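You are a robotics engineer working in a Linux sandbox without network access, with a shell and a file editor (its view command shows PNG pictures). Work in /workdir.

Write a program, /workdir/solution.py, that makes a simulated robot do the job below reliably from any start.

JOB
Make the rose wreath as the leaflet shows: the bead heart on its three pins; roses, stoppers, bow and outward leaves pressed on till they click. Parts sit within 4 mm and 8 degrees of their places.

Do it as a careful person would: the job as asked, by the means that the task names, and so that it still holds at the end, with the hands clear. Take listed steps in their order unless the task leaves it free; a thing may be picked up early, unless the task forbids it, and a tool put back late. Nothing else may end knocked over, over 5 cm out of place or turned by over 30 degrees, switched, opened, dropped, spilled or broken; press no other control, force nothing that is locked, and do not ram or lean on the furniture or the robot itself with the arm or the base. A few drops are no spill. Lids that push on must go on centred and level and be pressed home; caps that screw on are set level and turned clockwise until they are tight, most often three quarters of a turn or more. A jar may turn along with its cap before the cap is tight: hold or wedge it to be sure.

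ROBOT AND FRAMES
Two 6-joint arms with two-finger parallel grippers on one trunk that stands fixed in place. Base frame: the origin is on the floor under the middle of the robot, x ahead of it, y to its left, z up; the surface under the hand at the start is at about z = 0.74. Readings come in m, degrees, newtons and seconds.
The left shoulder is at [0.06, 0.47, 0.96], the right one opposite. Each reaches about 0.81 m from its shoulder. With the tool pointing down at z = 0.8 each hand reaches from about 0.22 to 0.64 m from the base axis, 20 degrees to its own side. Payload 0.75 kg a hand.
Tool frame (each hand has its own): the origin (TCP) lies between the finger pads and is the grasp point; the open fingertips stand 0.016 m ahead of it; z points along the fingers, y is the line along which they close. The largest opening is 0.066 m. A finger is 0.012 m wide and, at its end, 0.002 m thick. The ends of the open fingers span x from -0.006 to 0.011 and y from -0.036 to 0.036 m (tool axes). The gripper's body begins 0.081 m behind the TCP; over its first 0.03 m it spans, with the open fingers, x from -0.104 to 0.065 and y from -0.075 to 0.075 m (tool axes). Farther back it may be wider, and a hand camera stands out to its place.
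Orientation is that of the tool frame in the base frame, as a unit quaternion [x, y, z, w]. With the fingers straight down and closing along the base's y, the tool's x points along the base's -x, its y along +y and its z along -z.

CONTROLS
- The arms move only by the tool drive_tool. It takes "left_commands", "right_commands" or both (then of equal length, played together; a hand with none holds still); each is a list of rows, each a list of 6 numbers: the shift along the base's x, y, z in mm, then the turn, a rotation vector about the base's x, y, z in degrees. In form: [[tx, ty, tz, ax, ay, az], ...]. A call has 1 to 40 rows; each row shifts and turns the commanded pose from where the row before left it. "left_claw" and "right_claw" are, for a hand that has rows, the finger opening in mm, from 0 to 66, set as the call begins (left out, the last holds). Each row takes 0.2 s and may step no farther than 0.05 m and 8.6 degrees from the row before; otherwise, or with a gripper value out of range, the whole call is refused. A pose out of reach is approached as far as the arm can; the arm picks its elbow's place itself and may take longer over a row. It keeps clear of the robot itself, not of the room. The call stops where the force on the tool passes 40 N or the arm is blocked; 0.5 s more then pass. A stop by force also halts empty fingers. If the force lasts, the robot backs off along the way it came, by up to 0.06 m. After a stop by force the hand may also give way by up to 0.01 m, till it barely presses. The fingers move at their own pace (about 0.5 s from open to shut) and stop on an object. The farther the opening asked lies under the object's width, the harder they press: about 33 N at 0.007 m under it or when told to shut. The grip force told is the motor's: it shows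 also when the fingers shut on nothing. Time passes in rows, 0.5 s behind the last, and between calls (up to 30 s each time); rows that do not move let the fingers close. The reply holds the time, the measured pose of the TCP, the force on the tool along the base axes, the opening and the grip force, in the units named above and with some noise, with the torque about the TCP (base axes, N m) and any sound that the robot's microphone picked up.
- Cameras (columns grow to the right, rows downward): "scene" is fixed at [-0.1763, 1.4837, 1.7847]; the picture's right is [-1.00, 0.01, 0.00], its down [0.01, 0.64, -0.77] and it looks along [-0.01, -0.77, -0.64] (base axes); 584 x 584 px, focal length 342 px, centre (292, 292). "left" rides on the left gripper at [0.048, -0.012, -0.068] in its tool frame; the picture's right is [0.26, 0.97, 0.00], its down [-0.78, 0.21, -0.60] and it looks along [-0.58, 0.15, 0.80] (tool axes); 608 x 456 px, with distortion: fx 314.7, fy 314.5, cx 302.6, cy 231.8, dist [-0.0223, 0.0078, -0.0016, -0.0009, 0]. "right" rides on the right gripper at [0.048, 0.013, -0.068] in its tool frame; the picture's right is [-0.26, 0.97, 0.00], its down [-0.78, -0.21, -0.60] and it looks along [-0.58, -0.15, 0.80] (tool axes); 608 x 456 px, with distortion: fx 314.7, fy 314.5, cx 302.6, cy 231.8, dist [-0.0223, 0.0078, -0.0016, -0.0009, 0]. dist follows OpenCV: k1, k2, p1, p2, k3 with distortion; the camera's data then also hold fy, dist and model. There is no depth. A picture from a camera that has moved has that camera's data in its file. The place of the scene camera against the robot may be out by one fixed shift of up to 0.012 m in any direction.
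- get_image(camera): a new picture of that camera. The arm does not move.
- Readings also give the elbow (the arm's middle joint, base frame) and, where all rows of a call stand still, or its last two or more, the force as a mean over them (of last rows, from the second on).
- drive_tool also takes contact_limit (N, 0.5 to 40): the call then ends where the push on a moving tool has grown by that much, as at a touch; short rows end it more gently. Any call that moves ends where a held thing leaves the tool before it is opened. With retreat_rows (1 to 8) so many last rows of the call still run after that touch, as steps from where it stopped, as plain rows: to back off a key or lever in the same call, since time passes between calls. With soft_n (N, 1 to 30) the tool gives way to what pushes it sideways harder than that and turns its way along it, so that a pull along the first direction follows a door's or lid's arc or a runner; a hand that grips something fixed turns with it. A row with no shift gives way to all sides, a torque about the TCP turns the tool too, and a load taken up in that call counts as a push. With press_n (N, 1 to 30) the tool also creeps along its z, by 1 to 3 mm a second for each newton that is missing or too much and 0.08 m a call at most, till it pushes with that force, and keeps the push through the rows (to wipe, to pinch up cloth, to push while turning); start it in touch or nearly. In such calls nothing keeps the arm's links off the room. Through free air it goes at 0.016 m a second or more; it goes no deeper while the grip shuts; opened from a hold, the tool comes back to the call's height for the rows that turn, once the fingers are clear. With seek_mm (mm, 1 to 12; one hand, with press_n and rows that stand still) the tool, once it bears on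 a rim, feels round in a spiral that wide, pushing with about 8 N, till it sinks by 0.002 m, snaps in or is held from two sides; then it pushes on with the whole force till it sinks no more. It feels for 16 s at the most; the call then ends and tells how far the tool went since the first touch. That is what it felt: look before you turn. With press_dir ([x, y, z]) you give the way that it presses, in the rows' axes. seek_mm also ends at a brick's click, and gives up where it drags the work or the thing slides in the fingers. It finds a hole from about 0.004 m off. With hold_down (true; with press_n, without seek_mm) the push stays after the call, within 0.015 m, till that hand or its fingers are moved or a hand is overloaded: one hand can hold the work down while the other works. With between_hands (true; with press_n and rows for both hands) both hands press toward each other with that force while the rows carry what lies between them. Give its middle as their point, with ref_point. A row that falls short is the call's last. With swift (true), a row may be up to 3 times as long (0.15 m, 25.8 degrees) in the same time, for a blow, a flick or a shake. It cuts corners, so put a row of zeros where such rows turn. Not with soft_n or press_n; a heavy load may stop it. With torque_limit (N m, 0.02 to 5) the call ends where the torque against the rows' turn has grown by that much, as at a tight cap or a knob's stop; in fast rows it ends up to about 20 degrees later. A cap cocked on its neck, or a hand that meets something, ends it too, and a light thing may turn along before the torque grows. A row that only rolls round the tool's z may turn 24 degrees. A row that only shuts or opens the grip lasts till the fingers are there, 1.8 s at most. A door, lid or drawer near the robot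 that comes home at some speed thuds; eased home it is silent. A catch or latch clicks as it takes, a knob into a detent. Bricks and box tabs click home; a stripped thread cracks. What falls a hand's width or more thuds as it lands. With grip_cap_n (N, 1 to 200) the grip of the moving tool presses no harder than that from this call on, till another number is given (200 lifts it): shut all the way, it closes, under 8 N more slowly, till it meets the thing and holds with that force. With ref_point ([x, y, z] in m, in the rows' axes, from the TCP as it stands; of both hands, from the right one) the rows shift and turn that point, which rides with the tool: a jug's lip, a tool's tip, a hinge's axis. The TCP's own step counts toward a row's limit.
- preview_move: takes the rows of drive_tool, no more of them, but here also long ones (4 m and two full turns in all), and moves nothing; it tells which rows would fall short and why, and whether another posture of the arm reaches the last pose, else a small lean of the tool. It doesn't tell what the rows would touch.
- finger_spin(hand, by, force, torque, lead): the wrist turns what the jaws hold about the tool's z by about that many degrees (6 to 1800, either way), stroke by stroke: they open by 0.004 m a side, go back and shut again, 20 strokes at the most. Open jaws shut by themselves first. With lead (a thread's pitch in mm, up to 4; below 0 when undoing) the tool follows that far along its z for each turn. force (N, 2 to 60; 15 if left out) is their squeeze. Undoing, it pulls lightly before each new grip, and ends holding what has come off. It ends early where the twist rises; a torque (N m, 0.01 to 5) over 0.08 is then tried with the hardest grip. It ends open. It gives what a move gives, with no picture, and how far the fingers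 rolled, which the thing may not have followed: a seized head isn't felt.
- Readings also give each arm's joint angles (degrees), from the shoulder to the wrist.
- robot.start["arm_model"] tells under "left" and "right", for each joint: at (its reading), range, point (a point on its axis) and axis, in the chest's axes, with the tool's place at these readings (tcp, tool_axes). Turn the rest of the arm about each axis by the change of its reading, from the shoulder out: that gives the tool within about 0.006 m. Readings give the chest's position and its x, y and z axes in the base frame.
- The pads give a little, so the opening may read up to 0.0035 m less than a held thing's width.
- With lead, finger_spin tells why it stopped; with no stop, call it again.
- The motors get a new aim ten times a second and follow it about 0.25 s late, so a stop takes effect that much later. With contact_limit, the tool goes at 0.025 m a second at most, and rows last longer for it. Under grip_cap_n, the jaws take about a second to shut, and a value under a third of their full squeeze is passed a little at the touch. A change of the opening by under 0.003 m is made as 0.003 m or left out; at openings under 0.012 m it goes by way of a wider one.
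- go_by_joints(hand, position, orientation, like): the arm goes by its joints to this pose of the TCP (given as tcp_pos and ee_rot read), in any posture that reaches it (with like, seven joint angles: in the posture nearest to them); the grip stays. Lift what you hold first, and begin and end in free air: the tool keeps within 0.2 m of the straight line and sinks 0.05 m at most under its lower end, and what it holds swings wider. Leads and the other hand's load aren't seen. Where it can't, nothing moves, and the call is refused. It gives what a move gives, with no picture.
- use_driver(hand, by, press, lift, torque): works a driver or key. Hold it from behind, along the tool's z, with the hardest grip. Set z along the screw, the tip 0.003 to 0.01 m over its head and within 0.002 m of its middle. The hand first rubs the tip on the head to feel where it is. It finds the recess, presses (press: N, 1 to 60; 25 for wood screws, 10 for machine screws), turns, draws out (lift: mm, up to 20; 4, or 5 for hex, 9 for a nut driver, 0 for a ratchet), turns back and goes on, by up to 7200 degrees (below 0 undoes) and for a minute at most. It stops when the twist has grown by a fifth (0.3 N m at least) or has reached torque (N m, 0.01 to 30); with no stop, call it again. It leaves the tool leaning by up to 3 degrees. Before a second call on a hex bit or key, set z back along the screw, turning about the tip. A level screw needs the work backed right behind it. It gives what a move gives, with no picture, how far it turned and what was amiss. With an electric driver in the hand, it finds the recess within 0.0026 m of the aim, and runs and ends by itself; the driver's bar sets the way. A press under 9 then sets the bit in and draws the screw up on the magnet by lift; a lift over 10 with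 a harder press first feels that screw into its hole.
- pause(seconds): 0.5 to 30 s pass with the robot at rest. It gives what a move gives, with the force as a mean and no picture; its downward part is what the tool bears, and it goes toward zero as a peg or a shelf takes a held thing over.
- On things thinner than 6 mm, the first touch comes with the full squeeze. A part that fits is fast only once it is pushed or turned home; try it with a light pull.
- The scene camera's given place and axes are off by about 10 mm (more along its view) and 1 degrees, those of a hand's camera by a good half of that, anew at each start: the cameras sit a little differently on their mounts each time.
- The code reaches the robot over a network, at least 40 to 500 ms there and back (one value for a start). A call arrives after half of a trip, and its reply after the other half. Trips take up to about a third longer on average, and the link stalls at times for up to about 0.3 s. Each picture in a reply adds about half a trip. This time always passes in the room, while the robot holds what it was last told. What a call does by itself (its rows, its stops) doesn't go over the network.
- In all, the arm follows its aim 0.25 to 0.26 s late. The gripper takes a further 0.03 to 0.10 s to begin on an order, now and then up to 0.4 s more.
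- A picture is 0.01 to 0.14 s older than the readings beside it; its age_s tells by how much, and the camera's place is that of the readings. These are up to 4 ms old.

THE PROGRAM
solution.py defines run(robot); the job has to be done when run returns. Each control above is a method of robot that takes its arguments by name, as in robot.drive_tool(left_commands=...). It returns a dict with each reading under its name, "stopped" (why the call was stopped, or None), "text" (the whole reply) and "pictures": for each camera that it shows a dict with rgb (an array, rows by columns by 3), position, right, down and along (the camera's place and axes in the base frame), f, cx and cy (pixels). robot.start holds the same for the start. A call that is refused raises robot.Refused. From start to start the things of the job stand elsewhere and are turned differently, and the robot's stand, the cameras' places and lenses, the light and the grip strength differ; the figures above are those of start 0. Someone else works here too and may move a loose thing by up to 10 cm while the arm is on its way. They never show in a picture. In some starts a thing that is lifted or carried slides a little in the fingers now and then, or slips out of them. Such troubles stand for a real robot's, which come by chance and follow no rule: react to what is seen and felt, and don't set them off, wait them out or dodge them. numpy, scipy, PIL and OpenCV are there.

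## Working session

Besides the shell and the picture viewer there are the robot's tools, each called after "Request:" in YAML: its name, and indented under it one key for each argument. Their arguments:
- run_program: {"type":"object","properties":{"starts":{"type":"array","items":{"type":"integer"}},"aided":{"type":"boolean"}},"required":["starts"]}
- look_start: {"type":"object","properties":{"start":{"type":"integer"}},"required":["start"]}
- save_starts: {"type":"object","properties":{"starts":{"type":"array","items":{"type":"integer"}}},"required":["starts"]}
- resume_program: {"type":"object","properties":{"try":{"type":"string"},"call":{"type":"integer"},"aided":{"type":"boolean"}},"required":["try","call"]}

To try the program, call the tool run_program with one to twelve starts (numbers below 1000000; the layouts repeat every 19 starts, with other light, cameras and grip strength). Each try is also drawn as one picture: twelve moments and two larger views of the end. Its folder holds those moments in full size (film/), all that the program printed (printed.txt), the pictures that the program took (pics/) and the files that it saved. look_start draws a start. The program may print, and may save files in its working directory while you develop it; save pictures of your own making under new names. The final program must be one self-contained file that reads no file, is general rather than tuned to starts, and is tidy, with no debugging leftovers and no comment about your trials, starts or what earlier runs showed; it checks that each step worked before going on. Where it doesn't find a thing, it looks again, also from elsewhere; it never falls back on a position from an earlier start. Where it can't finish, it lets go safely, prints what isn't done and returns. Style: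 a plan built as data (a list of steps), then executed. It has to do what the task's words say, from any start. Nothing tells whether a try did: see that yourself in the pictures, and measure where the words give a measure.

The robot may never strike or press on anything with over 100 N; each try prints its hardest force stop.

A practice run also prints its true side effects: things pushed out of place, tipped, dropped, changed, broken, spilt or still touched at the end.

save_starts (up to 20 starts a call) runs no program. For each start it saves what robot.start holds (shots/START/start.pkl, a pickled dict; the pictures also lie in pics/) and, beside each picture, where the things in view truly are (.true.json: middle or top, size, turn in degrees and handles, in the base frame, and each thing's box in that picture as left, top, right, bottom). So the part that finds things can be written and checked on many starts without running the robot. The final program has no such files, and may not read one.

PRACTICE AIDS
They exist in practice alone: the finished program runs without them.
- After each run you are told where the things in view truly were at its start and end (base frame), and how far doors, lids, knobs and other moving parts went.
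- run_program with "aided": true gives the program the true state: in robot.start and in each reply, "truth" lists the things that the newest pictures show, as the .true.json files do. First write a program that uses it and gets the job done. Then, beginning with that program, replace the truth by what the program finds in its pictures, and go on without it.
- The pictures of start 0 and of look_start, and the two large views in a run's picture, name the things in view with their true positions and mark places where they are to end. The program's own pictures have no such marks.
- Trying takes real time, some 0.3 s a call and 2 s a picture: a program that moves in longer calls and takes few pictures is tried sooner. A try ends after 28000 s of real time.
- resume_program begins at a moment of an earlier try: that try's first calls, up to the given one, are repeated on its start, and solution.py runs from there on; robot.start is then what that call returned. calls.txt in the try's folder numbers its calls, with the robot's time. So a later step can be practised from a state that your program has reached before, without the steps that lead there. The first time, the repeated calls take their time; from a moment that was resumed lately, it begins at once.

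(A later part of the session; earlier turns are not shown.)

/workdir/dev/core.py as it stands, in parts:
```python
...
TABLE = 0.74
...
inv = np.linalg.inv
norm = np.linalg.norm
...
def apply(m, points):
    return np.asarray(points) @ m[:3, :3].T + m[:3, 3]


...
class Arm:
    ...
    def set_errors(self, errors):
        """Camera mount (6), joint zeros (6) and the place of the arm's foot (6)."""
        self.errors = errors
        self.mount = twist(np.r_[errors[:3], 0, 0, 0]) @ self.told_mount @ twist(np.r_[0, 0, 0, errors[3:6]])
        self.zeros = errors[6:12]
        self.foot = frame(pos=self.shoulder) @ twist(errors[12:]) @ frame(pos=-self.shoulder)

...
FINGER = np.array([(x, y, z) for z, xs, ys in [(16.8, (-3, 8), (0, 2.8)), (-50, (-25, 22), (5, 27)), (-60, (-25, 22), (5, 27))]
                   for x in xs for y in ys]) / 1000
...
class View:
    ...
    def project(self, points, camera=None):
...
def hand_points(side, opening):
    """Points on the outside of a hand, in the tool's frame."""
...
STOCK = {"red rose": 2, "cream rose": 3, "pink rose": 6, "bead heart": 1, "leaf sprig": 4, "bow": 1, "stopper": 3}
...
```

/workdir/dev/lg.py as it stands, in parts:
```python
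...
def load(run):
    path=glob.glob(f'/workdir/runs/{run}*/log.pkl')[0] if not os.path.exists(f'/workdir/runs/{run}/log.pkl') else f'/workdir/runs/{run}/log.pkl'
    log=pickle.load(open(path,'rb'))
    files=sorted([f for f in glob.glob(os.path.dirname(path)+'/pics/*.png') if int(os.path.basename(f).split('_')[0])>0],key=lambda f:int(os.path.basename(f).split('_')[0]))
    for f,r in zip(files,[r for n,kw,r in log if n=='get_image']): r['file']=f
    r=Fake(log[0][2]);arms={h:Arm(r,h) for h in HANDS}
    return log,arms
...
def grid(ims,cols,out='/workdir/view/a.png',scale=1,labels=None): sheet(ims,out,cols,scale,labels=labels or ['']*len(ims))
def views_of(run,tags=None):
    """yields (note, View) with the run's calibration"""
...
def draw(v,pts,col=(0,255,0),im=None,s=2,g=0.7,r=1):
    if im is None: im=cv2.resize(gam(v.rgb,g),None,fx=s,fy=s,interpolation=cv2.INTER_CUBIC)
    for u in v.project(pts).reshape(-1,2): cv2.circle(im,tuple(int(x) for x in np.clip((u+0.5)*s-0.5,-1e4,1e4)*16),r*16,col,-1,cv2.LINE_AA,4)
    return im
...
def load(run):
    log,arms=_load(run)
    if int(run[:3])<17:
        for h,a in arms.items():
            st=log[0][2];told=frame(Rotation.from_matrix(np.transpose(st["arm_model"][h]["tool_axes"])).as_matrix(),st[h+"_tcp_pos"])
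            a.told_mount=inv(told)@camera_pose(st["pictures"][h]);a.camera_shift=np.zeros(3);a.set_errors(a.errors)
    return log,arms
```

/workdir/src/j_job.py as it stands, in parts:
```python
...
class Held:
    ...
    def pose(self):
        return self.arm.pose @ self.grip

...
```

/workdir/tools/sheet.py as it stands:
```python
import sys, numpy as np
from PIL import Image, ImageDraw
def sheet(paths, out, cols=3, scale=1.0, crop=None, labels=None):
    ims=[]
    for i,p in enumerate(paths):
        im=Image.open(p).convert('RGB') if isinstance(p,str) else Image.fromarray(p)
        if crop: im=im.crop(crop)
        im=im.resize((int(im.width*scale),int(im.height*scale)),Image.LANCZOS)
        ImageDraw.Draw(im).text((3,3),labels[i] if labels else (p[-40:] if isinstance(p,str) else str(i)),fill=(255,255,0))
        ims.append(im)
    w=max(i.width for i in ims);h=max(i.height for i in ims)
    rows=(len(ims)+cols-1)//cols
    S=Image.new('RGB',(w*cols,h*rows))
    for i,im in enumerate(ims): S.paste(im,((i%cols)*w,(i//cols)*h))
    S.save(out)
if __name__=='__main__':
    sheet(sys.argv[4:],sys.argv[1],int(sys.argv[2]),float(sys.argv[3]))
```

```bash
cd /workdir && cat src/f_find.py; cat dev/lg.py dev/brief.py dev/stops.py dev/simplan.py /tmp/ed.py
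```

```text
# ---------------------------------------------------------------- finding things

CELL = 0.002
Fit = namedtuple("Fit", "pose quality seen")
ON_BENCH = np.array([0.01, 0.01, 1e-5, 1e-4, 1e-4, 0.3])


class Area:
    """A rectangle of the bench, as a grid of cells: rows along x, columns along y."""

    def __init__(self, low, high):
        self.low = np.array(low[:2], float)
        self.points = np.stack(np.meshgrid(*[np.arange(a, b, CELL) for a, b in zip(self.low, high)], indexing="ij"), -1)

    @classmethod
    def around(cls, pos, reach):
        return cls(pos[:2] - reach, pos[:2] + reach)

    def plan(self, views, images, height):
        """The images of the views laid on a level plane: their sum, and how many show each cell."""
        total, count = np.zeros((2, *self.points.shape[:2]), np.float32)
        for view, image in zip(views, images):
            eye = view.camera[:3, 3]
            reach = 1.6 * (eye[2] - TABLE - height)
            (i, k), (j, m) = self.cells([eye - reach, eye + reach])
            if i < k and j < m:
                points = self.points[i:k + 1, j:m + 1]
                pixels = view.project(np.dstack([points, np.full(points.shape[:2], TABLE + height)]))
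                seen = view.inside(pixels) & (sample(view.hidden, pixels) == 0) & (norm(points - eye[:2], axis=2) < reach)
                total[i:k + 1, j:m + 1] += sample(image, pixels) * seen
                count[i:k + 1, j:m + 1] += seen
        return total, count

    def cells(self, points):
        index = np.round((np.asarray(points)[..., :2] - self.low) / CELL).astype(int)
        return tuple(np.moveaxis(np.clip(index, 0, np.array(self.points.shape[:2]) - 1), -1, 0))


def footprint(pieces, yaw):
    half = int(max(norm(piece[:, :2], axis=1).max() for piece in pieces) / CELL) + 8
    mask = np.zeros((2 * half + 1,) * 2, np.uint8)
    for piece in pieces:
        cells = hull((piece @ rot_z(yaw).T)[:, 1::-1] / CELL + half)
        cv2.fillConvexPoly(mask, np.round(cells * 16).astype(np.int32), 1, shift=4)
    return mask


@functools.cache
def stencils(kind):
    """For each turn of a thing, weights that add up its footprint and take off a band around it."""
    look, result = LOOKS[kind], []
    for yaw in np.arange(look.turns) * 2 * np.pi / look.turns:
        inner = footprint(look.pieces, yaw)
        band = cv2.dilate(inner, disc(13)) - cv2.dilate(inner, disc(3))
        result.append((yaw, (inner / inner.sum() - band / band.sum()).astype(np.float32)))
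    return result


def best_matches(area, evidence, patterns, least):
    """Poses at which one of the patterns matches the evidence best, with their scores, the best first."""
    if evidence.max() <= 0:
        return []
    score, yaws = np.full(evidence.shape, -1.0, np.float32), np.zeros(evidence.shape)
    for yaw, pattern in patterns:
        match = cv2.filter2D(evidence.astype(np.float32), -1, pattern, borderType=cv2.BORDER_CONSTANT)
        yaws[match > score] = yaw
        score = np.maximum(score, match)
    peaks = np.argwhere((score > least) & (score == cv2.dilate(score, disc(15))))
    found = [(score[i, j], level(*area.points[i, j], TABLE, yaws[i, j])) for i, j in peaks]
    return sorted(found, key=lambda match: -match[0])


def spot(views, kind, area, least, lift=0.0):
    """Rough poses of upright things of this kind, by colour and footprint."""
    look = LOOKS[kind]
    total, count = area.plan(views, [view.tinted(look.warm, look.green) - 0.5 for view in views], look.plane + lift)
    return [(score, raised(pose, lift)) for score, pose in best_matches(area, total / np.maximum(count, 1), stencils(kind), least)]


def resting(kind, rot):
    """The pose in which a part with this turn touches the plane z = 0, with its middle over the origin."""
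    pieces = LOOKS[kind].pieces
    points = np.vstack(CALYX + BLOOM if pieces is ROSE else pieces) @ rot.T
    return frame(rot, -np.r_[points.mean(0)[:2], points[:, 2].min()])


def socket_marks(view, kind):
    """The shape by which a part's socket end is told, and for each pixel of a view how much it looks like that."""
    if LOOKS[kind].pieces is ROSE:
        return CALYX, 4 * view.tinted((0.1, 9), (0.19, 9)) - 2
    bright = blur(view.rgb, 0.7).max(2)
    dark = np.float32(bright < 0.6 * cv2.morphologyEx(bright, cv2.MORPH_CLOSE, disc(15)))
    return MOUTH, 40 * cv2.dilate(dark, disc(5)) - 20


def lying(views, kind, point):
    """How a round part rests near a point of a level surface, upright or not, and how well its colours bear that out."""
    look, results = LOOKS[kind], []
    middle, shifts = point + (0, 0, look.plane), Area.around(np.zeros(2), 0.044).points @ np.eye(2, 3)
    layers = [(view, view.project(middle + shifts) - view.project(middle), 2 * view.tinted(look.warm, look.green) - 1,
               *socket_marks(view, kind)) for view in views]
    for tilt in look.tilts:
        for yaw in rad(np.arange(0, 360, 8 if tilt % 180 else 360)):
            pose = level(*point, yaw) @ resting(kind, rot_x(rad(tilt)))
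            score, area = np.zeros(shifts.shape[:2]), 1e-9
            for view, moves, coloured, socket, marked in layers:
                body, end = view.cover(look.pieces, pose), view.cover(socket, pose)
                if apply(inv(pose), view.camera[:3, 3])[2] > 0:
                    end &= 1 - body
                scale = norm(view.camera[:3, 3] - middle) ** 2
                area += (body & (1 - view.hidden)).sum() * scale
                for mask, evidence in ((body & (1 - end), coloured), (end, marked)):
                    x, y, w, h = cv2.boundingRect(mask)
                    if w:
                        stamp = np.float32(mask[y:y + h, x:x + w])
                        score += sample(cv2.filter2D(evidence * (1 - view.hidden), -1, stamp, anchor=(0, 0)), moves + (x, y)) * scale
            results.append((score.max(), area, shifted(pose, shifts.reshape(-1, 3)[score.argmax()])))
    score, area, pose = max(results, key=lambda result: result[0])
    return pose, score / area


class Sight:
    """A shape as one view shows it. It finds the edges of the picture next to the shape's outline."""

    def __init__(self, view, pieces, mix, hidden=0, weight=1.0):
        self.view, self.pieces, self.weight = view, pieces, weight
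        self.image = blur(view.rgb @ np.float32(mix), 0.7)
        self.hidden = view.hidden | hidden

    def outline(self, pose):
        """Points of the outline that are in sight, with their pixels and normals."""
        view, points, normals = self.view, [], []
        mask = np.zeros(self.image.shape, np.uint8)
        for piece in self.pieces:
            pixels = view.project(apply(pose, piece))
            a = cv2.convexHull(pixels.astype(np.float32), returnPoints=False)[:, 0]
            b = np.roll(a, -1)
            cv2.fillConvexPoly(mask, np.round(pixels[a] * 16).astype(np.int32), 1, shift=4)
            edges = pixels[b] - pixels[a]
            lengths = norm(edges, axis=1)
            ends = np.cumsum(lengths)
            along = np.arange(1.5, ends[-1], max(3, ends[-1] / 400))
            i = np.searchsorted(ends, along)
            share = ((ends[i] - along) / lengths[i])[:, None]
            points.append(piece[a[i]] * share + piece[b[i]] * (1 - share))
            normals.append(edges[i, ::-1] * (1, -1) / lengths[i, None])
        points, normals = apply(pose, np.vstack(points)), np.vstack(normals)
        pixels = view.project(points)
        seen = view.inside(pixels, 6) & (sample(mask, pixels + 2.2 * normals) == 0)
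        seen &= sample(self.hidden, pixels + 3 * normals) + sample(self.hidden, pixels - 3 * normals) == 0
        return points[seen], pixels[seen], normals[seen]

    def gaps(self, pixels, normals, reach):
        """How far outward the picture's edge lies from each pixel, and whether there is one within reach."""
        steps = np.arange(-reach - 2, reach + 2.1, 0.5)
        profile = sample(self.image, pixels[:, None] + steps[:, None] * normals[:, None])
        fall, steps = profile[:, :-4] - profile[:, 4:], steps[2:-2]
        best = (fall * np.exp(-0.5 * (steps / reach) ** 2)).argmax(1)
        top = fall[np.arange(len(fall)), best]
        weights = np.clip(fall - 0.5 * top[:, None], 0, None) * (abs(steps - steps[best, None]) <= 2.5)
        return weights @ steps / (weights.sum(1) + 1e-9), (top > 3.5) & (abs(steps[best]) < reach)


def fit(sights, pose, spread=ON_BENCH, reaches=(12, 8, 5, 3, 3), pivot=None):
    """Move a pose till the outlines lie on the pictures' edges.

    Spread tells how far it is likely to be off along and about the axes of the pivot (its own frame if none)."""
    pivot = pose if pivot is None else pivot
    rest, x = inv(pivot) @ pose, np.zeros(6)
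    for reach in reaches:
        rows, misses, hits = [np.eye(6)], [-x], []
        for sight in sights:
            points, pixels, normals = sight.outline(pose)
            gaps, found = sight.gaps(pixels, normals, reach)
            slopes = np.stack([((sight.view.project(points + d * 1e-5) - pixels) * normals).sum(1) * 1e5
                               for d in pivot[:3, :3].T], 1)
            levers = (points - pivot[:3, 3]) @ pivot[:3, :3] - x[:3] * spread[:3]
            weights = found * sight.weight / 2 / np.hypot(1, gaps / (0.25 * reach + 0.3))
            rows.append(np.c_[slopes, np.cross(levers, slopes)] * spread * weights[:, None])
            misses.append(gaps * weights)
            hits.append(found * np.exp(-0.5 * (gaps / 1.6) ** 2))
        x = x + np.linalg.lstsq(np.vstack(rows), np.concatenate(misses), rcond=None)[0]
        pose = pivot @ twist(x * spread) @ rest
    hits = np.concatenate(hits)
    return Fit(pose, hits.sum() / (len(hits) + 2), len(hits))


def fit_turned(sights, pose, spread=ON_BENCH):
    """Like fit, for a shape whose turn about its axis is unknown."""
    pose = fit(sights, pose, spread * (1, 1, 1, 1, 1, 1e-3), (16, 12, 12)).pose
    tries = [fit(sights, pose @ level(0, 0, 0, yaw), spread, (8, 4)) for yaw in rad(np.arange(0, 360, 18))]
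    tries.sort(key=lambda result: -result.quality)
    return max((fit(sights, result.pose, spread, (6, 4, 3)) for result in tries[:3]), key=lambda result: result.quality)


def texture(view):
    grey = np.log(blur(view.rgb.sum(2), 1.0) + 20)
    detail = grey - blur(grey, 5)
    return np.clip(128 + 50 * detail / np.sqrt(blur(detail ** 2, 7) + 0.02 ** 2), 0, 255).astype(np.uint8)


def follow_texture(before, pieces, grip, now, spread, pivot):
    """Where a held part is in the tool's frame now, by how its markings have moved since the view before."""
    mask = cv2.erode(before.cover(pieces, before.tool @ grip) & (1 - before.fingers), disc(15))
    images = texture(before), texture(now)
    old = cv2.goodFeaturesToTrack(images[0], 90, 0.02, 7, mask=mask, blockSize=7)
    if old is None or len(old) < 12:
        return Fit(grip, 0.0, 0)
    new, found, _ = cv2.calcOpticalFlowPyrLK(*images, old, None, winSize=(19, 19), maxLevel=2)
    to_part = inv(before.tool @ grip)
    eye, rays = apply(to_part, before.camera[:3, 3]), before.rays(old[:, 0]) @ to_part[:3, :3].T
    faces = ConvexHull(np.vstack(pieces)).equations
    slopes = rays @ faces[:, :3].T
    depths = np.where(slopes < 0, -(faces[:, :3] @ eye + faces[:, 3]) / np.minimum(slopes, -1e-9), 0).max(1) + 0.002
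    points = apply(inv(pivot) @ grip, eye + rays * depths[:, None])

    def misses(x):
        return (now.project(apply(now.tool @ pivot @ twist(x * spread), points)) - new[:, 0]) * found

    x = np.zeros(6)
    for scale in (6.0, 1.0):
        x = least_squares(lambda x: np.r_[misses(x).ravel() / 1.5, x], x, loss="cauchy", f_scale=scale).x
    return Fit(pivot @ twist(x * spread) @ inv(pivot) @ grip, np.mean((norm(misses(x), axis=1) < 1.5) & (found[:, 0] > 0)), len(old))


import sys,pickle,glob,os
sys.path.insert(0,'/workdir/dev');sys.path.insert(0,'/workdir/tools')
from core import *
from sheet import sheet
np.set_printoptions(precision=4,suppress=True,linewidth=200)
class Fake:
    def __init__(s,start): s.start=start
def load(run):
    path=glob.glob(f'/workdir/runs/{run}*/log.pkl')[0] if not os.path.exists(f'/workdir/runs/{run}/log.pkl') else f'/workdir/runs/{run}/log.pkl'
    log=pickle.load(open(path,'rb'))
    files=sorted([f for f in glob.glob(os.path.dirname(path)+'/pics/*.png') if int(os.path.basename(f).split('_')[0])>0],key=lambda f:int(os.path.basename(f).split('_')[0]))
    for f,r in zip(files,[r for n,kw,r in log if n=='get_image']): r['file']=f
    r=Fake(log[0][2]);arms={h:Arm(r,h) for h in HANDS}
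    return log,arms
def pic(reply):
    c,p=next(iter(reply['pictures'].items()));p=dict(p)
    if p['rgb'] is None: p['rgb']=np.array(Image.open(reply['file']).convert('RGB'))
    if p['rgb'].ndim<3: p['rgb']=cv2.imdecode(p['rgb'],1)
    return c,p
def gam(rgb,g=0.7):
    x=rgb.astype(np.float32);x=x/np.percentile(x,99.5)
    return (255*np.clip(x,0,1)**g).astype(np.uint8)
from PIL import Image,ImageDraw
def plot(series,title='',size=(330,220),equal=False):
    """series: list of (x,y,colour or list of colours,line)"""
    im=Image.new('RGB',size,'white');d=ImageDraw.Draw(im)
    X=np.concatenate([np.ravel(s[0]) for s in series]);Y=np.concatenate([np.ravel(s[1]) for s in series])
    x0,x1,y0,y1=X.min(),X.max()+1e-9,Y.min(),Y.max()+1e-9
    if equal:
        s=max((x1-x0)/(size[0]-50),(y1-y0)/(size[1]-35));x1=x0+s*(size[0]-50);y1=y0+s*(size[1]-35)
    f=lambda x,y:(40+(x-x0)/(x1-x0)*(size[0]-50),size[1]-18-(y-y0)/(y1-y0)*(size[1]-35))
    def ticks(a,b):
        st=10**np.floor(np.log10((b-a)/2.5));st*=max([k for k in(1,2,5) if (b-a)/(st*k)>=2.5]);return np.arange(np.ceil(a/st),np.floor(b/st)+1)*st
    for t in ticks(x0,x1): d.line([f(t,y0),f(t,y1)],fill=(220,220,220));d.text((f(t,y0)[0]-8,size[1]-14),f'{t:.4g}',fill='black')
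    for t in ticks(y0,y1): d.line([f(x0,t),f(x1,t)],fill=(220,220,220) if abs(t)>1e-12 else (120,120,120));d.text((1,f(x0,t)[1]-5),f'{t:.4g}',fill='black')
    for s in series:
        P=[f(x,y) for x,y in zip(s[0],s[1])]
        if len(s)>3 and s[3]: d.line(P,fill=s[2])
        for i,(x,y) in enumerate(P): d.ellipse([x-1.5,y-1.5,x+1.5,y+1.5],fill=s[2] if isinstance(s[2],(str,tuple)) else s[2][i])
    d.text((45,1),title,fill='black');return np.array(im)
def grid(ims,cols,out='/workdir/view/a.png',scale=1,labels=None): sheet(ims,out,cols,scale,labels=labels or ['']*len(ims))
def views_of(run,tags=None):
    """yields (note, View) with the run's calibration"""
    log,arms=load(run);out=[];form=None
    for n,kw,r in log:
        if n=='note' and kw['tag']=='calib':
            for a,e in zip(arms.values(),kw['errors']): a.set_errors(e)
            form=kw['form']
    note={}
    for n,kw,r in log:
        if n in('drive_tool','pause','go_by_joints'):
            for a in arms.values(): a.reply=r
        elif n=='note' and kw['tag'] not in('aim','calib'): note=kw
        elif n=='get_image':
            if tags is None or note.get('tag') in tags:
                c,p=pic(r)
                if c in arms: v=View(arms[c],p);v.truth=r.get('truth');v.n=r.get('n');v.note=note;out.append(v)
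            note={}
    return out,arms,form
def draw(v,pts,col=(0,255,0),im=None,s=2,g=0.7,r=1):
    if im is None: im=cv2.resize(gam(v.rgb,g),None,fx=s,fy=s,interpolation=cv2.INTER_CUBIC)
    for u in v.project(pts).reshape(-1,2): cv2.circle(im,tuple(int(x) for x in np.clip((u+0.5)*s-0.5,-1e4,1e4)*16),r*16,col,-1,cv2.LINE_AA,4)
    return im
def truth_conv(form,truth):
    c=np.array([t for t in truth if 'form' in t['name']][0]['centre'])
    return lambda t:level(*apply(form,[t['centre'][0]-c[0]+0.012,t['centre'][1]-c[1],0]),rad(t['yaw'])+yaw_of(form))
def ortho(v,M,z,half=0.04,n=200):
    g=(np.arange(n)+0.5)/n*2*half-half;X,Y=np.meshgrid(g,-g)
    return sample(v.rgb,v.project(apply(M,np.stack([X,Y,X*0+z],-1))))
def closeups(run,name):
    V,arms,form=views_of(run,('close','survey'));conv=truth_conv(form,sum([v.truth for v in V],[]));out=[]
    for v in V:
        if v.note['tag']=='close' and name in v.note['name']:
            c=[t for t in v.truth if t['name']==v.note['name'].replace('_part','')]
            if c:
                t=min(c,key=lambda t:norm(conv(t)[:3,3]-v.note['p']));v.part=conv(t);v.t=t;v.run=run;out.append(v)
    return out
def overlay(v,pieces,pose,im=None,col=(0,0,255),s=1.5):
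    if im is None: im=cv2.resize(gam(v.rgb,0.7),None,fx=s,fy=s,interpolation=cv2.INTER_CUBIC)
    for u in Sight(v,pieces,(1,0,0)).outline(pose)[1]: cv2.circle(im,tuple(int(x) for x in ((u+0.5)*s-0.5)*16),12,col,-1,cv2.LINE_AA,4)
    return im
def crop(im,v,p,half,s=1.5):
    c=np.clip((v.project(p)*s).astype(int),-200,1100)+600;h=int(half*s);return np.pad(im,((600,900),(600,900),(0,0)))[c[1]-h:c[1]+h,c[0]-h:c[0]+h]
_load=load
def load(run):
    log,arms=_load(run)
    if int(run[:3])<17:
        for h,a in arms.items():
            st=log[0][2];told=frame(Rotation.from_matrix(np.transpose(st["arm_model"][h]["tool_axes"])).as_matrix(),st[h+"_tcp_pos"])
            a.told_mount=inv(told)@camera_pose(st["pictures"][h]);a.camera_shift=np.zeros(3);a.set_errors(a.errors)
    return log,arms
import re,sys,glob,numpy as np
num=lambda l:[float(x) for x in re.findall(r'-?\d+\.\d+',l)]
full='-f' in sys.argv
for run in [a for a in sys.argv[1:] if a[0]!='-']:
  for f in sorted(glob.glob(f'/workdir/runs/{run}*/out.txt')):
    T=open(f).read();print('==',f.split('/')[-2],T.strip().split('\n')[-1][:60]);ok=0;dabs=[]
    for b in re.split(r'\n(?=(?:red rose|cream rose|pink rose|stopper|leaf sprig|bow|bead heart) \[)',T)[1:]:
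        L=b.split('\n');h=L[0];H=[num(l) for l in L if l.startswith('   held')];n=b.count('     in ');W=b.count('   watch')
        tr=[l[8:150] for l in L if l.startswith(('TROUBLE','FAILED','Traceback'))]
        big=[x for x in H if np.linalg.norm(x[:3])>4.5 or x[6]<0.25]
        if n: dabs.append(n)
        if full or tr or n>5 or big or W:
            m=re.match(r'(\w+).* (\[.*?\]) (left|right) from (\[.*?\]) cost ([\d.]+) lean ([\d.]+) via (.*) call (\d+)',h)
            print(f'{m[8]} {m[1]}{m[2]} {m[3][0]} {np.round(eval(m[4]))} c{m[5]} l{m[6]}{" via" if m[7]!="None" else ""} dabs{n}',f'watch{W}' if W else '',' '.join(f'{np.linalg.norm(x[:3]):.1f}/{np.linalg.norm(x[3:6]):.0f}q{x[6]:.1f}' for x in (H[:4] if big else [])),*tr)
    print('   dabs',dabs)
import sys;sys.path.insert(0,'/workdir/dev')
from lg import *
for f in sorted(glob.glob(f'/workdir/runs/{sys.argv[1]}*/log.pkl')):
    log=pickle.load(open(f,'rb'));tag=None
    for n,kw,r in log:
        if n=='note': tag=(kw['tag'],kw.get('kind'))
        if n=='drive_tool' and r['stopped']:
            s='left' if 'left_commands' in kw else 'right';R=Rotation.from_quat(r[s+'_ee_rot']).as_matrix()
            print(f.split('/')[-2][4:],r['n'],tag,s[0],len(kw[s+'_commands']),np.round(r[s+'_tcp_pos'],3),'z',R[:,2].round(2),'x',R[:,0].round(1),r['stopped'][11:125])
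from lg import *
import time
for run in sys.argv[1:]:
    if os.path.exists(f'/tmp/w{run}.pkl'): b=pickle.load(open(f'/tmp/w{run}.pkl','rb'));b.parts=[Part(p.kind,p.pose) for p in b.parts];b.bad_aims=[]
    else:
        V,arms,form=views_of(run,("survey",));V=V[:8];b=Worker(Fake(load(run)[0][0][2]));b.form=form
        b.take_stock(V)
        b.map_clutter(V);pickle.dump(b,open(f'/tmp/w{run}.pkl','wb'))
    for n,step in enumerate(PLAN):
        for k in range(3):
            try: m=b.choose(step,[p for p in b.parts if p.kind==step.kind and p.slot is None])
            except Trouble as t: print(t,end=' | ');break
            if n>=11 or m.spot is not None: print(f"{step.kind[:4]}{(step.slot[:2,3]*1e3).round()}{m.arm.side[0]} c{m.cost:.1f} l{np.degrees(np.arccos(-m.tool[2,2])):.0f}",'' if m.spot is None else f"via{(m.spot[:2,3]*1e3).round()}",end=' | ')
            if n==11: print(apply(inv(m.part.pose)@m.tool,PINCH)*1e3,np.degrees(yaw_of(m.tool@np.diag([-1,1,-1,1]))))
            if m.spot is None: m.part.slot=step.slot;break
            m.part.pose=m.spot
    print('\n')
def sub(path,old,new,count=1):
    s=open(path).read();assert s.count(old)>=1,(path,old);assert count!=1 or s.count(old)==1,(path,old,s.count(old))
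    open(path,'w').write(s.replace(old,new))
def between(path,a,b,new):
    s=open(path).read();assert s.count(a)==1,(a,s.count(a));i=s.index(a);j=s.index(b,i+1)
    open(path,'w').write(s[:i]+new+s[j:])
```

```bash
cd /workdir && python3 dev/stops.py 019 | cut -c1-230; cat > /tmp/a.py <<'E'
import sys;sys.path.insert(0,'/workdir/dev')
from lg import *
for run,n0 in(('019_start36',513),('019_start24',596)):
    log,arms=load(run)
    for n,kw,r in log:
        if n=='note' and kw['tag']=='calib':
            for a,e in zip(arms.values(),kw['errors']): a.set_errors(e)
    for n,kw,r in log:
        if n=='drive_tool' and n0-3<=r['n']<=n0+5:
            s='left' if 'left_commands' in kw else 'right';a=arms[s];a.reply=r
            tips=np.vstack([FINGER[:4]+(0,r[s+'_grip_width']/2,0),(FINGER[:4]+(0,r[s+'_grip_width']/2,0))*(1,-1,1)])
            print(r['n'],s[0],len(kw[s+'_commands']),np.sum(kw[s+'_commands'],0).round(1)[:3],(a.pose[:3,3]*1e3).round(1),'low',((apply(a.pose,tips)[:,2].min()-TABLE)*1e3).round(1),r[s+'_ft_force'],r[s+'_grip_width'],(r['stopped'] or '')[:100])
E
python3 /tmp/a.py
```

```text
start22 108 ('shut', 'stopper') l 12 [0.306 0.248 0.85 ] z [-0.81 -0.54  0.22] x [ 0.6 -0.8  0.1] row 11 (left hand): the force on the tool passed its limit at 48 N (the readings are from after the stop); the com
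start22 217 ('shut', 'red rose') r 7 [ 0.302 -0.318  0.796] z [-0.65 -0.43 -0.63] x [-0.5 -0.4  0.8] row 4 (right hand): the force on the tool passed its limit at 46 N (the readings are from after the stop); the com
start23 116 ('shut', 'stopper') l 28 [0.29  0.252 0.85 ] z [ 0.09 -0.91  0.39] x [-1.  -0.   0.2] row 27 (left hand): the force on the tool passed its limit at 63 N (the readings are from after the stop); the com
start23 332 ('carried', 'cream rose') r 11 [0.466 0.031 0.899] z [ 0.29  0.12 -0.95] x [-0.9 -0.3 -0.3] row 11 (right hand): the arm was blocked; the commanded pose is now the measured one
start24 596 ('hover', 'bead heart') l 4 [0.31  0.501 0.758] z [ 0.09 -0.04 -1.  ] x [-0.8 -0.6 -0. ] row 1 (left hand): the force on the tool passed its limit at 50 N (the readings are from after the stop); the comm
start24 906 ('examine', 'stopper') l 7 [0.326 0.249 0.776] z [-0.46  0.3  -0.84] x [-0.7  0.4  0.5] row 6 (left hand): the force on the tool passed its limit at 51 N (the readings are from after the stop); the comm
start24 908 ('examine', 'stopper') l 7 [0.33  0.248 0.774] z [-0.44  0.29 -0.85] x [-0.7  0.4  0.5] row 5 (left hand): the force on the tool passed its limit at 42 N (the readings are from after the stop); the comm
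start24 950 ('examine', 'stopper') l 7 [0.326 0.25  0.773] z [-0.46  0.3  -0.84] x [-0.7  0.4  0.5] row 6 (left hand): the force on the tool passed its limit at 48 N (the readings are from after the stop); the comm
start24 952 ('examine', 'stopper') l 6 [0.327 0.248 0.771] z [-0.45  0.29 -0.84] x [-0.7  0.4  0.5] row 4 (left hand): the force on the tool passed its limit at 49 N (the readings are from after the stop); the comm
start36 513 ('hover', 'bead heart') l 3 [0.312 0.514 0.761] z [ 0.09 -0.07 -0.99] x [-0.8 -0.6 -0. ] row 2 (left hand): the force on the tool passed its limit at 48 N (the readings are from after the stop); the comm
510 l 6 [  1.2   0.  -16.4] [310.8 512.  761.9] low 3.0 [-4.6, 0.8, 17.5] 0.0302 
511 l 3 [ 0.2 -0.2 -1.3] [310.9 512.2 761.7] low 2.8 [-5.8, 0.4, 29.9] 0.0302 
512 l 3 [ 0.1 -0.3 -1.1] [311.  512.1 761.7] low 2.7 [-8.0, 1.0, 35.4] 0.0305 
513 l 3 [ 0.1 -0.3 -1.1] [310.5 511.9 762.2] low 3.3 [-1.5, 0.3, 2.8] 0.0302 stopped in row 2 (left hand): the force on the tool passed its limit at 48 N (the readings are from 
514 l 4 [0. 0. 0.] [311.9 513.2 762.4] low 4.5 [0.2, 1.6, 0.7] 0.0129 
515 l 1 [0. 0. 0.] [311.9 513.2 762.4] low 4.5 [-0.3, 0.9, 1.8] 0.0129 
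517 l 9 [ 4.3  1.2 64.3] [310.8 512.5 821.5] low 63.6 [-0.3, 0.9, -4.1] 0.0129 
518 l 1 [0. 0. 0.] [311.  512.5 821.6] low 63.7 [0.5, 0.5, -3.7] 0.0129 
593 l 6 [  0.7  -1.2 -15.7] [310.3 500.9 761.6] low 2.8 [-2.9, 0.6, 17.8] 0.0306 
594 l 3 [ 0.4  0.  -1.1] [310.3 500.9 761.5] low 2.6 [-5.3, 0.2, 25.1] 0.0306 
595 l 3 [ 0.4  0.1 -1. ] [310.8 501.1 761.5] low 2.7 [-7.7, 1.0, 27.8] 0.0307 
596 l 4 [0. 0. 0.] [308.8 501.2 759.7] low 1.2 [0.4, 0.0, -1.6] 0.0256 stopped in row 1 (left hand): the force on the tool passed its limit at 50 N (the readings are from 
597 l 1 [0. 0. 0.] [308.6 501.2 759.7] low 1.2 [-0.5, -0.7, -1.5] 0.0256 
599 l 2 [-0.1 -0.  -0. ] [308.9 501.1 759.9] low 1.4 [0.6, -0.4, -2.8] 0.0256 
600 l 3 [0. 0. 0.] [308.9 502.2 759.9] low 1.1 [-1.2, 1.3, -0.9] 0.0338 
601 l 7 [-0.5  7.7 59.1] [307.5 505.6 816.8] low 57.9 [-0.4, -0.6, -2.1] 0.0338 
```

```bash
cd /workdir && grep -A8 -h "^bead heart \[" runs/019*/out.txt | grep -E "^bead heart|   at |   shut|inspect" | cut -c1-200
```

```text
bead heart [0.0, 0.0] left from [359.99, 330.92] cost 6.4 lean 0.0 via None call 383
   inspect [-0.19, 0.26] 0.91 278
   at [0.7, 0.44, 0.86] 1
   shut [0.1, 0.28, 0.2] [0.09, 0.34, 0.24] 0.81 w 13.1 g 28.6 grip [40.22, -74.05, 21.05]
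bead heart [0.0, 0.0] left from [358.66, 412.73] cost 8.76 lean 7.0 via None call 566
   inspect [-0.26, 0.2] 0.92 365
   at [-0.14, 0.58, 1.68] 0.6
   shut [1.21, -0.75, -0.03] [0.22, 0.26, -0.32] 0.73 w 13.0 g 33.2 grip [40.3, 72.67, 28.01]
bead heart: the bead heart is not where the hand should hold it
bead heart [0.0, 0.0] left from [363.25, 412.7] cost 8.66 lean 7.0 via None call 619
   inspect [-0.23, -0.6] 0.82 317
   at [1.84, 0.26, 1.62] 0.6
   shut [1.88, 0.25, -0.09] [-0.22, 0.07, 0.84] 0.78 w 13.0 g 32.8 grip [41.24, -73.03, 28.98]
bead heart [0.0, 0.0] left from [339.52, 417.18] cost 8.53 lean 7.0 via None call 687
   inspect [0.02, 0.61] 0.89 382
   at [-0.15, 0.1, 1.14] 1
   shut [-0.14, 0.15, -0.22] [0.13, 0.4, 0.27] 0.75 w 13.0 g 31.5 grip [40.11, 72.61, 28.67]
bead heart: the bead heart is not where the hand should hold it
bead heart [0.0, 0.0] left from [338.65, 418.3] cost 9.31 lean 7.0 via None call 737
   inspect [-0.07, -0.1] 0.9 351
   at [1.56, 0.44, 0.68] 0.6
   shut [0.07, 0.11, -0.16] [-0.32, 0.2, 0.02] 0.8 w 13.0 g 32.1 grip [40.59, -72.69, 28.86]
bead heart [0.0, 0.0] left from [338.61, 421.1] cost 8.97 lean 7.0 via None call 588
   inspect [-0.41, -0.67] 0.93 353
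   at [-0.1, 0.03, 1.76] 0.6
bead heart: the fingers did not close on the bead heart
bead heart [0.0, 0.0] left from [334.15, 422.77] cost 9.97 lean 7.0 via None call 628
   inspect [0.04, 0.24] 0.9 365
   at [1.72, -0.45, 1.76] 0.6
   shut [0.31, 0.07, -0.0] [0.23, 0.31, 0.08] 0.73 w 13.0 g 33.4 grip [41.65, 73.34, 28.25]
bead heart: the bead heart is not where the hand should hold it
bead heart [0.0, 0.0] left from [334.69, 422.35] cost 10.85 lean 7.0 via None call 682
   inspect [0.4, -0.22] 0.88 354
   at [-0.24, -0.07, 1.75] 0.6
   shut [0.9, -0.13, -0.25] [0.09, -0.43, 0.08] 0.78 w 13.0 g 32.7 grip [-34.85, 73.28, 27.76]
bead heart [0.0, 0.0] left from [360.96, 401.92] cost 8.4 lean 7.0 via None call 447
   inspect [0.43, 0.87] 0.94 268
   at [0.47, 0.54, 2.21] 0.6
   shut [1.25, 0.37, 0.12] [-0.03, 0.27, 0.43] 0.86 w 13.0 g 33.3 grip [40.9, -72.53, 27.77]
bead heart [0.0, 0.0] left from [340.82, 415.51] cost 6.59 lean 0.0 via None call 448
   inspect [-1.52, 0.68] 0.93 253
   at [-0.03, -0.25, 1.27] 1
   shut [-0.08, 0.59, 0.17] [0.08, 0.24, 0.2] 0.89 w 12.9 g 32.8 grip [40.1, -73.63, 20.45]
bead heart [0.0, 0.0] left from [348.45, 420.87] cost 8.9 lean 7.0 via None call 425
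   inspect [-0.99, 0.23] 0.94 348
   at [1.42, 0.15, 1.58] 0.6
   shut [-0.44, -0.05, 0.14] [-0.08, 0.31, 0.18] 0.83 w 12.9 g 29.5 grip [41.16, -72.29, 27.41]
bead heart [0.0, 0.0] left from [353.07, 405.93] cost 8.86 lean 7.0 via None call 647
   inspect [0.02, -0.59] 0.87 331
   at [0.38, 0.07, 0.61] 0.6
   shut [-0.49, -1.98, -0.21] [-0.44, 0.12, 0.89] 0.88 w 13.0 g 32.7 grip [41.71, -73.24, 28.12]
bead heart [0.0, 0.0] left from [352.44, 432.79] cost 8.53 lean 7.0 via None call 417
   inspect [-0.26, 0.73] 0.9 364
   at [0.3, -1.11, 1.1] 1
   shut [0.49, -0.17, 0.04] [0.25, 0.24, -0.17] 0.75 w 13.1 g 25.8 grip [41.29, 72.4, 28.94]
bead heart: the bead heart is not where the hand should hold it
bead heart [0.0, 0.0] left from [353.54, 433.09] cost 9.15 lean 7.0 via None call 465
   inspect [-0.17, -0.53] 0.82 345
   at [1.57, 0.46, 0.44] 0.6
   shut [0.32, -0.42, -0.19] [-0.35, 0.06, 0.06] 0.79 w 13.1 g 25.9 grip [40.97, -72.98, 27.9]
bead heart [0.0, 0.0] left from [340.88, 428.05] cost 8.82 lean 7.0 via None call 479
   inspect [1.06, 0.57] 0.9 328
   at [-1.3, -0.29, 0.62] 1
   shut [0.64, 0.35, -0.24] [-0.54, 0.15, 0.04] 0.86 w 13.0 g 33.3 grip [38.87, -73.35, 27.39]
bead heart [0.0, 0.0] left from [330.31, 429.08] cost 9.01 lean 7.0 via None call 505
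   inspect [-0.33, -0.44] 0.9 315
   at [-0.62, 0.12, 2.41] 0.6
   shut [1.4, 0.94, 0.07] [-0.03, 0.19, 0.19] 0.82 w 12.9 g 32.6 grip [40.03, -72.25, 30.78]
bead heart [0.0, 0.0] left from [358.23, 407.29] cost 8.59 lean 7.0 via None call 541
   inspect [-0.35, -0.11] 0.92 274
   at [-0.05, 0.05, 1.72] 0.6
   shut [0.79, 0.52, -0.1] [-0.35, 0.2, 0.62] 0.85 w 13.0 g 31.0 grip [40.16, -72.51, 27.71]
```

```bash
cd /workdir && cat > /tmp/a.py <<'E'
import sys;sys.path.insert(0,'/workdir/dev')
from lg import *
rows=[]
for f in sorted(glob.glob('/workdir/runs/019*/log.pkl')):
    run=f.split('/')[-2]
    log,arms=load(run);last=None
    for n,kw,r in log:
        if n=='note' and kw['tag']=='calib':
            for a,e in zip(arms.values(),kw['errors']): a.set_errors(e)
    hist=[]
    for n,kw,r in log:
        if n=='drive_tool':
            s='left' if 'left_commands' in kw else 'right';a=arms[s];a.reply=r
            tips=np.vstack([FINGER[:4]+(0,r[s+'_grip_width']/2,0),(FINGER[:4]+(0,r[s+'_grip_width']/2,0))*(1,-1,1)])
            P=apply(a.pose,tips);hist.append((r['n'],s,(P[:,2].min()-TABLE)*1e3,r[s+'_ft_force'][2],P[P[:,2].argmin()]))
        if n=='note' and kw['tag']=='shut':
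            h=hist[-2]
            rows.append((run[9:],kw['kind'],h[1][0],h[2],h[3]))
            if kw['kind']=='bead heart': print(run[9:],h[0],round(h[2],1),h[3],(apply(inv(kw['pose']),h[4])*1e3).round(1))
for k in STOCK:
    R=[r for r in rows if r[1]==k];lo=np.array([r[3] for r in R]);F=np.array([r[4] for r in R])
    print(k,len(R),'low',np.percentile(lo,[0,10,50,100]).round(1),'F',np.percentile(F,[0,50,90,100]).round(1),[(r[0],r[2],round(r[3],1),r[4]) for r in R if r[4]>14 and k!='bead heart'])
E
python3 /tmp/a.py | cut -c1-400
```

```text
20 388 3.8 2.4 [-39.9  89.    3.8]
22 574 2.7 25.8 [-32.2 -94.9   2.7]
22 627 2.7 17.7 [-30.2  95.6   2.7]
23 692 2.1 5.7 [-40.1 -87.8   2.1]
23 743 1.7 4.1 [-38.3  88.4   1.7]
24 595 2.7 27.8 [-40.2  88.1   2.7]
24 636 2.8 18.9 [-30.2 -95.9   2.8]
24 688 2.7 26.8 [-40.3  88.1   2.7]
25 455 3.0 30.5 [-39.7  88.7   3. ]
26 453 4.2 11.1 [-8.1 70.4  4.2]
28 433 2.4 25.3 [-38.8  88.3   2.4]
29 653 1.8 1.4 [-31.8  95.5   1.8]
32 422 2.1 7.0 [-39.8 -88.9   2.1]
32 473 1.6 3.9 [-30.4  95.8   1.6]
34 484 1.6 9.0 [-41.3  87.8   1.6]
36 513 3.3 2.8 [-40.5  88.    3.3]
37 549 2.6 27.8 [-40.2  88.1   2.6]
red rose 27 low [12.  16.5 18.  19.6] F [-3.3  1.1  1.9  2.3] []
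cream rose 49 low [ 5.5 16.6 18.2 19.7] F [-2.8  1.1  1.6  2.4] []
pink rose 98 low [12.7 16.8 18.5 20.6] F [-3.2  1.2  2.   2.5] []
bead heart 17 low [1.6 1.6 2.7 4.2] F [ 1.4 11.1 27.8 30.5] []
leaf sprig 58 low [1.7 3.4 4.6 6.1] F [-2.9  1.2  2.2  5.2] []
bow 11 low [ 8.8  9.7 10.1 10.4] F [ 3.3  6.4  9.5 10. ] []
stopper 52 low [4.1 4.6 5.9 8.9] F [-2.6  1.3  2.1  2.6] []
```

```bash
cd /workdir && cat > /tmp/a.py <<'E'
import sys;sys.path.insert(0,'/workdir/dev')
from lg import *
for run,n0,n1 in(('019_start22',213,221),('019_start24',902,910),('019_start23',329,335)):
    log,arms=load(run);print(run)
    for n,kw,r in log:
        if n=='note' and kw['tag']=='calib':
            for a,e in zip(arms.values(),kw['errors']): a.set_errors(e)
    for n,kw,r in log:
        if n=='drive_tool' and n0<=r['n']<=n1:
            s='left' if 'left_commands' in kw else 'right';a=arms[s];a.reply=r
            P=apply(a.pose,hand_points(s,r[s+'_grip_width']));i=P[:,2].argmin()
            print(r['n'],s[0],len(kw[s+'_commands']),np.sum(kw[s+'_commands'],0).round(0),(a.pose[:3,3]*1e3).round(1),'low',((P[i,2]-TABLE)*1e3).round(1),(hand_points(s,0.03)[i]*1e3).round(),r[s+'_ft_force'],r[s+'_wrist_torque'],np.degrees(a.joints).round(),r[s+'_grip_width'],(r['stopped'] or '')[:20])
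E
python3 /tmp/a.py; grep -n -B3 -A6 "call 20[0-9]\b" runs/019_start22/out.txt | grep -E "EXAM|righting|survey" | cut -c1-600
```

```text
019_start22
213 r 1 [0. 0. 0. 0. 0. 0.] [ 470.1 -358.1  771.8] low 13.6 [  8. -18.  17.] [-1.2, -1.8, 1.3] [-0.06, 0.04, 0.01] [ 16.  27. 113.  -5.  30.   5.] 0.0435 
215 r 25 [-163.   41.   46.  -24.   58.   17.] [ 301.7 -313.   813. ] low 54.7 [-104.  -30.  -95.] [-1.9, -1.6, 0.6] [-0.11, 0.05, -0.09] [32. 38. 98. -1. 96. -2.] 0.0435 
216 r 6 [ -2.   2. -30.  -0.  -0.  -1.] [ 301.7 -309.8  791.6] low 34.1 [-104.   30.  -95.] [-10.3, -6.2, 21.5] [1.66, -2.56, 0.0] [33. 41. 98. -1. 93. -1.] 0.0435 
217 r 7 [ -1.  -3. -19.   0.   1.  -0.] [ 303.2 -307.5  790.1] low 34.1 [-104.  -30.  -95.] [-1.3, 0.0, -0.6] [0.06, -0.06, -0.05] [33. 41. 97. -1. 93. -1.] 0.0435 stopped in row 4 (ri
218 r 2 [0. 0. 0. 0. 0. 0.] [ 303.2 -307.6  790.2] low 34.2 [-104.  -30.  -95.] [-0.2, 0.6, 1.4] [0.04, -0.08, -0.02] [33. 41. 97. -1. 93. -1.] 0.0435 
219 r 3 [0. 0. 0. 0. 0. 0.] [ 303.2 -307.6  790.3] low 34.3 [-104.  -30.  -95.] [0.0, 0.0, -0.9] [0.02, -0.04, -0.04] [33. 41. 97. -1. 93. -1.] 0.0605 
220 r 8 [39. 22. 59. -0. -1. -1.] [ 339.  -288.7  842.4] low 85.5 [-104.   30.  -95.] [-0.7, -0.1, -2.0] [0.08, 0.0, 0.01] [ 33.  41.  86.  -1. 105.  -1.] 0.0605 
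221 r 12 [-79. -34.  18.  27. -40.   6.] [ 267.1 -320.1  875. ] low 118.0 [  8. -18.  17.] [2.7, 0.9, 0.1] [-0.01, 0.06, 0.0] [ 36.  -7. 137.  -3.  52.  -1.] 0.066 
019_start24
902 l 1 [0. 0. 0. 0. 0. 0.] [321.8 314.7 850.9] low 90.7 [ 8. 18. 17.] [-0.2, -1.5, 1.7] [0.0, 0.0, 0.01] [-19.   8. 127. -21.  51. 112.] 0.066 
904 l 20 [ 26. -81. -38.  65.  18.  71.] [344.1 235.8 810.9] low 55.3 [ -3. -18.  17.] [0.8, -0.3, 1.3] [-0.03, 0.05, 0.02] [-38.  42.  84.  -1.  91.  -6.] 0.033 
905 l 7 [-27.  11. -29.  -3.  -1.   1.] [319.9 246.5 781.8] low 26.2 [-3. 18. 17.] [3.7, -2.2, 4.8] [-0.4, -0.68, 0.05] [-38.  40.  94.  -2.  79.  -6.] 0.033 
906 l 7 [ -9.   5. -31.   2.   2.  -0.] [320.2 245.2 781. ] low 25.3 [-3. 18. 17.] [0.6, -1.0, 1.5] [-0.07, -0.09, -0.07] [-38.  40.  94.  -3.  79.  -6.] 0.033 stopped in row 6 (le
907 l 7 [ -8.   4. -27.   1.   2.  -1.] [324.9 243.5 777.6] low 21.6 [-3. 18. 17.] [-12.0, 10.8, 32.3] [-2.74, -4.06, 0.4] [-38.  40.  94.  -3.  78.  -6.] 0.033 
908 l 7 [ -6.   4. -11.   2.   1.   0.] [324.7 243.5 778.4] low 22.5 [-3. 18. 17.] [-2.4, 0.6, 2.2] [-0.26, -0.32, -0.02] [-38.  40.  94.  -3.  78.  -6.] 0.033 stopped in row 5 (le
909 l 7 [-12.   6. -24.   3.   3.   0.] [325.2 243.1 778.2] low 22.3 [-3. 18. 17.] [-11.9, 12.8, 32.8] [-2.9, -4.24, 0.2] [-38.  40.  94.  -3.  78.  -6.] 0.033 
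910 l 2 [13. -6. 24. -3. -3. -0.] [325.3 242.8 778.6] low 22.7 [-3. 18. 17.] [-0.9, 0.6, 3.0] [-0.4, -0.63, 0.0] [-38.  40.  94.  -3.  78.  -6.] 0.033 
019_start23
329 r 8 [ 26. -14. -55.   2.  -2.  -0.] [451.5  35.5 898.6] low 139.8 [ 8. 18. 17.] [5.1, 6.6, 3.8] [-0.02, 0.01, -0.07] [ 56.  62.  19. -12.  84.  35.] 0.0434 
330 r 1 [0. 0. 0. 0. 0. 0.] [451.5  35.5 898.7] low 139.9 [ 8. 18. 17.] [4.0, 7.3, 4.6] [-0.03, 0.01, -0.04] [ 56.  62.  19. -12.  84.  35.] 0.0434 
332 r 11 [ 10.   0. -63.   2.  -3.   0.] [464.5  32.1 898.6] low 139.5 [  8. -18.  17.] [-3.1, -3.0, -0.9] [-0.06, 0.02, 0.01] [ 54.  62.  20. -10.  82.  33.] 0.0434 stopped in row 11 (r
333 r 17 [ -1.   5. -80.  -2.   2.  -0.] [464.5  32.  898.6] low 139.5 [  8. -18.  17.] [3.3, 5.6, 2.0] [0.06, -0.03, 0.0] [ 54.  62.  21. -10.  82.  33.] 0.0434 
334 r 17 [  1.   5. -74.  -1.   1.  -0.] [464.5  32.  898.7] low 139.6 [  8. -18.  17.] [3.8, 4.7, 2.6] [0.02, -0.03, -0.01] [ 54.  62.  21. -10.  82.  33.] 0.0434 
335 r 21 [  0.   1. -50.  -1.   1.  -0.] [467.   36.7 860.3] low 101.4 [  8. -18.  17.] [0.3, -0.7, 2.9] [0.0, 0.08, 0.01] [ 54.  69.  14. -10.  82.  33.] 0.0434 
39:EXAMINE red rose [468.0, -358.0] 3 tilt 62.0 score 0.62 call 207
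40-   righting 0.07 [np.float64(12.0), np.float64(50.0)] [[469.0, -359.0], [300.0, -311.0]]
42-EXAMINE red rose [295.24, -312.09] 3 tilt 0.0 score 0.58 call 229
```

```bash
cd /workdir && grep -n "^survey" runs/019_start22/out.txt | head -3 | cut -c1-900; grep -n -E "^survey|righting|EXAMINE" runs/019_start24/out.txt | tail -12 | cut -c1-420; ls runs/019_start24 runs/019_start24/film; cat > /tmp/a.py <<'E'
import sys;sys.path.insert(0,'/workdir/dev')
from lg import *
ims=[]
for run,n0,p in(('019_start22',216,(0.42,-0.233)),('019_start24',906,(0.444,0.167))):
    V,arms,form=views_of(run,('survey','examine'))
    V=[v for v in V if abs(v.n-n0)<60 or v.n<120]
    V=sorted(V,key=lambda v:norm(v.project((*p,0.76))-(304,200))+abs(v.n-n0)*0.5)[:2]
    for v in V: print(v.n);ims.append(draw(v,np.array([(*p,z) for z in(0.74,0.76,0.78,0.8)]),s=1,r=2))
grid(ims,2)
E
python3 /tmp/a.py
```

```text
5:survey {'red rose': [[296, -314], [380, -376]], 'cream rose': [[256, -228], [534, -184], [436, -142]], 'pink rose': [[518, -294], [266, -142], [638, -176], [602, -280], [444, -222], [344, -162]], 'bead heart': [[358, 413]], 'leaf sprig': [[642, 530], [289, 194], [554, 431], [335, 408]], 'bow': [[290, -26]], 'stopper': [[552, 284], [580, 236], [654, 336]]} [0.64, 0.1] 473
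18:survey {'red rose': [[294, -314], [468, -360]], 'cream rose': [[534, -184], [256, -232], [436, -142]], 'pink rose': [[516, -294], [444, -222], [266, -144], [638, -176], [602, -278], [346, -164]], 'bead heart': [[359, 413]], 'leaf sprig': [[642, 530], [554, 431], [334, 408], [289, 195]], 'bow': [[290, -26]], 'stopper': [[550, 286], [654, 336], [580, 238]]} [0.64, 0.1] 558
26:survey {'red rose': [[294, -314], [468, -358, '?']], 'cream rose': [[256, -228], [534, -182], [434, -142]], 'pink rose': [[520, -294], [640, -176], [264, -140], [604, -278], [446, -224], [344, -162]], 'bead heart': [[359, 413]], 'leaf sprig': [[289, 195], [642, 530], [334, 408], [555, 431]], 'bow': [[289, -26]], 'stopper': [[550, 286], [580, 236], [656, 336]]} [0.64, 0.1] 494
392:EXAMINE stopper [342.49, 206.49] 3 tilt 90.0 score 0.89 call 1131
393:   righting 14.01 [np.float64(6.0), np.float64(6.0)] [[336.0, 217.0], [343.0, 207.0]]
395:EXAMINE stopper [341.36, 207.38] 3 tilt 90.0 score 0.83 call 1152
396:   righting 14.01 [np.float64(6.0), np.float64(6.0)] [[341.0, 206.0], [343.0, 207.0]]
398:EXAMINE stopper [343.03, 207.8] 3 tilt 90.0 score 0.83 call 1173
399:   righting 14.01 [np.float64(6.0), np.float64(6.0)] [[345.0, 203.0], [343.0, 207.0]]
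401:EXAMINE stopper [343.33, 207.19] 3 tilt 90.0 score 0.87 call 1194
402:   righting 14.0 [np.float64(6.0), np.float64(6.0)] [[334.0, 218.0], [343.0, 207.0]]
404:EXAMINE stopper [340.86, 208.59] 3 tilt 90.0 score 0.81 call 1215
405:   righting 14.0 [np.float64(6.0), np.float64(6.0)] [[341.0, 206.0], [343.0, 207.0]]
407:EXAMINE stopper [344.38, 206.77] 3 tilt 90.0 score 0.84 call 1236
408:   righting 18.6 [np.float64(12.0), np.float64(12.0)] [[354.0, 197.0], [292.0, 212.0]]
runs/019_start24:
calls.txt
film
film.png
log.pkl
out.txt
pics
printed.txt
solution.py

runs/019_start24/film:
00_0s.png
01_45s.png
02_132s.png
03_244s.png
04_380s.png
05_582s.png
06_887s.png
07_1094s.png
08_1348s.png
09_1665s.png
10_2287s.png
11_2639s.png
204
223
866
938
```

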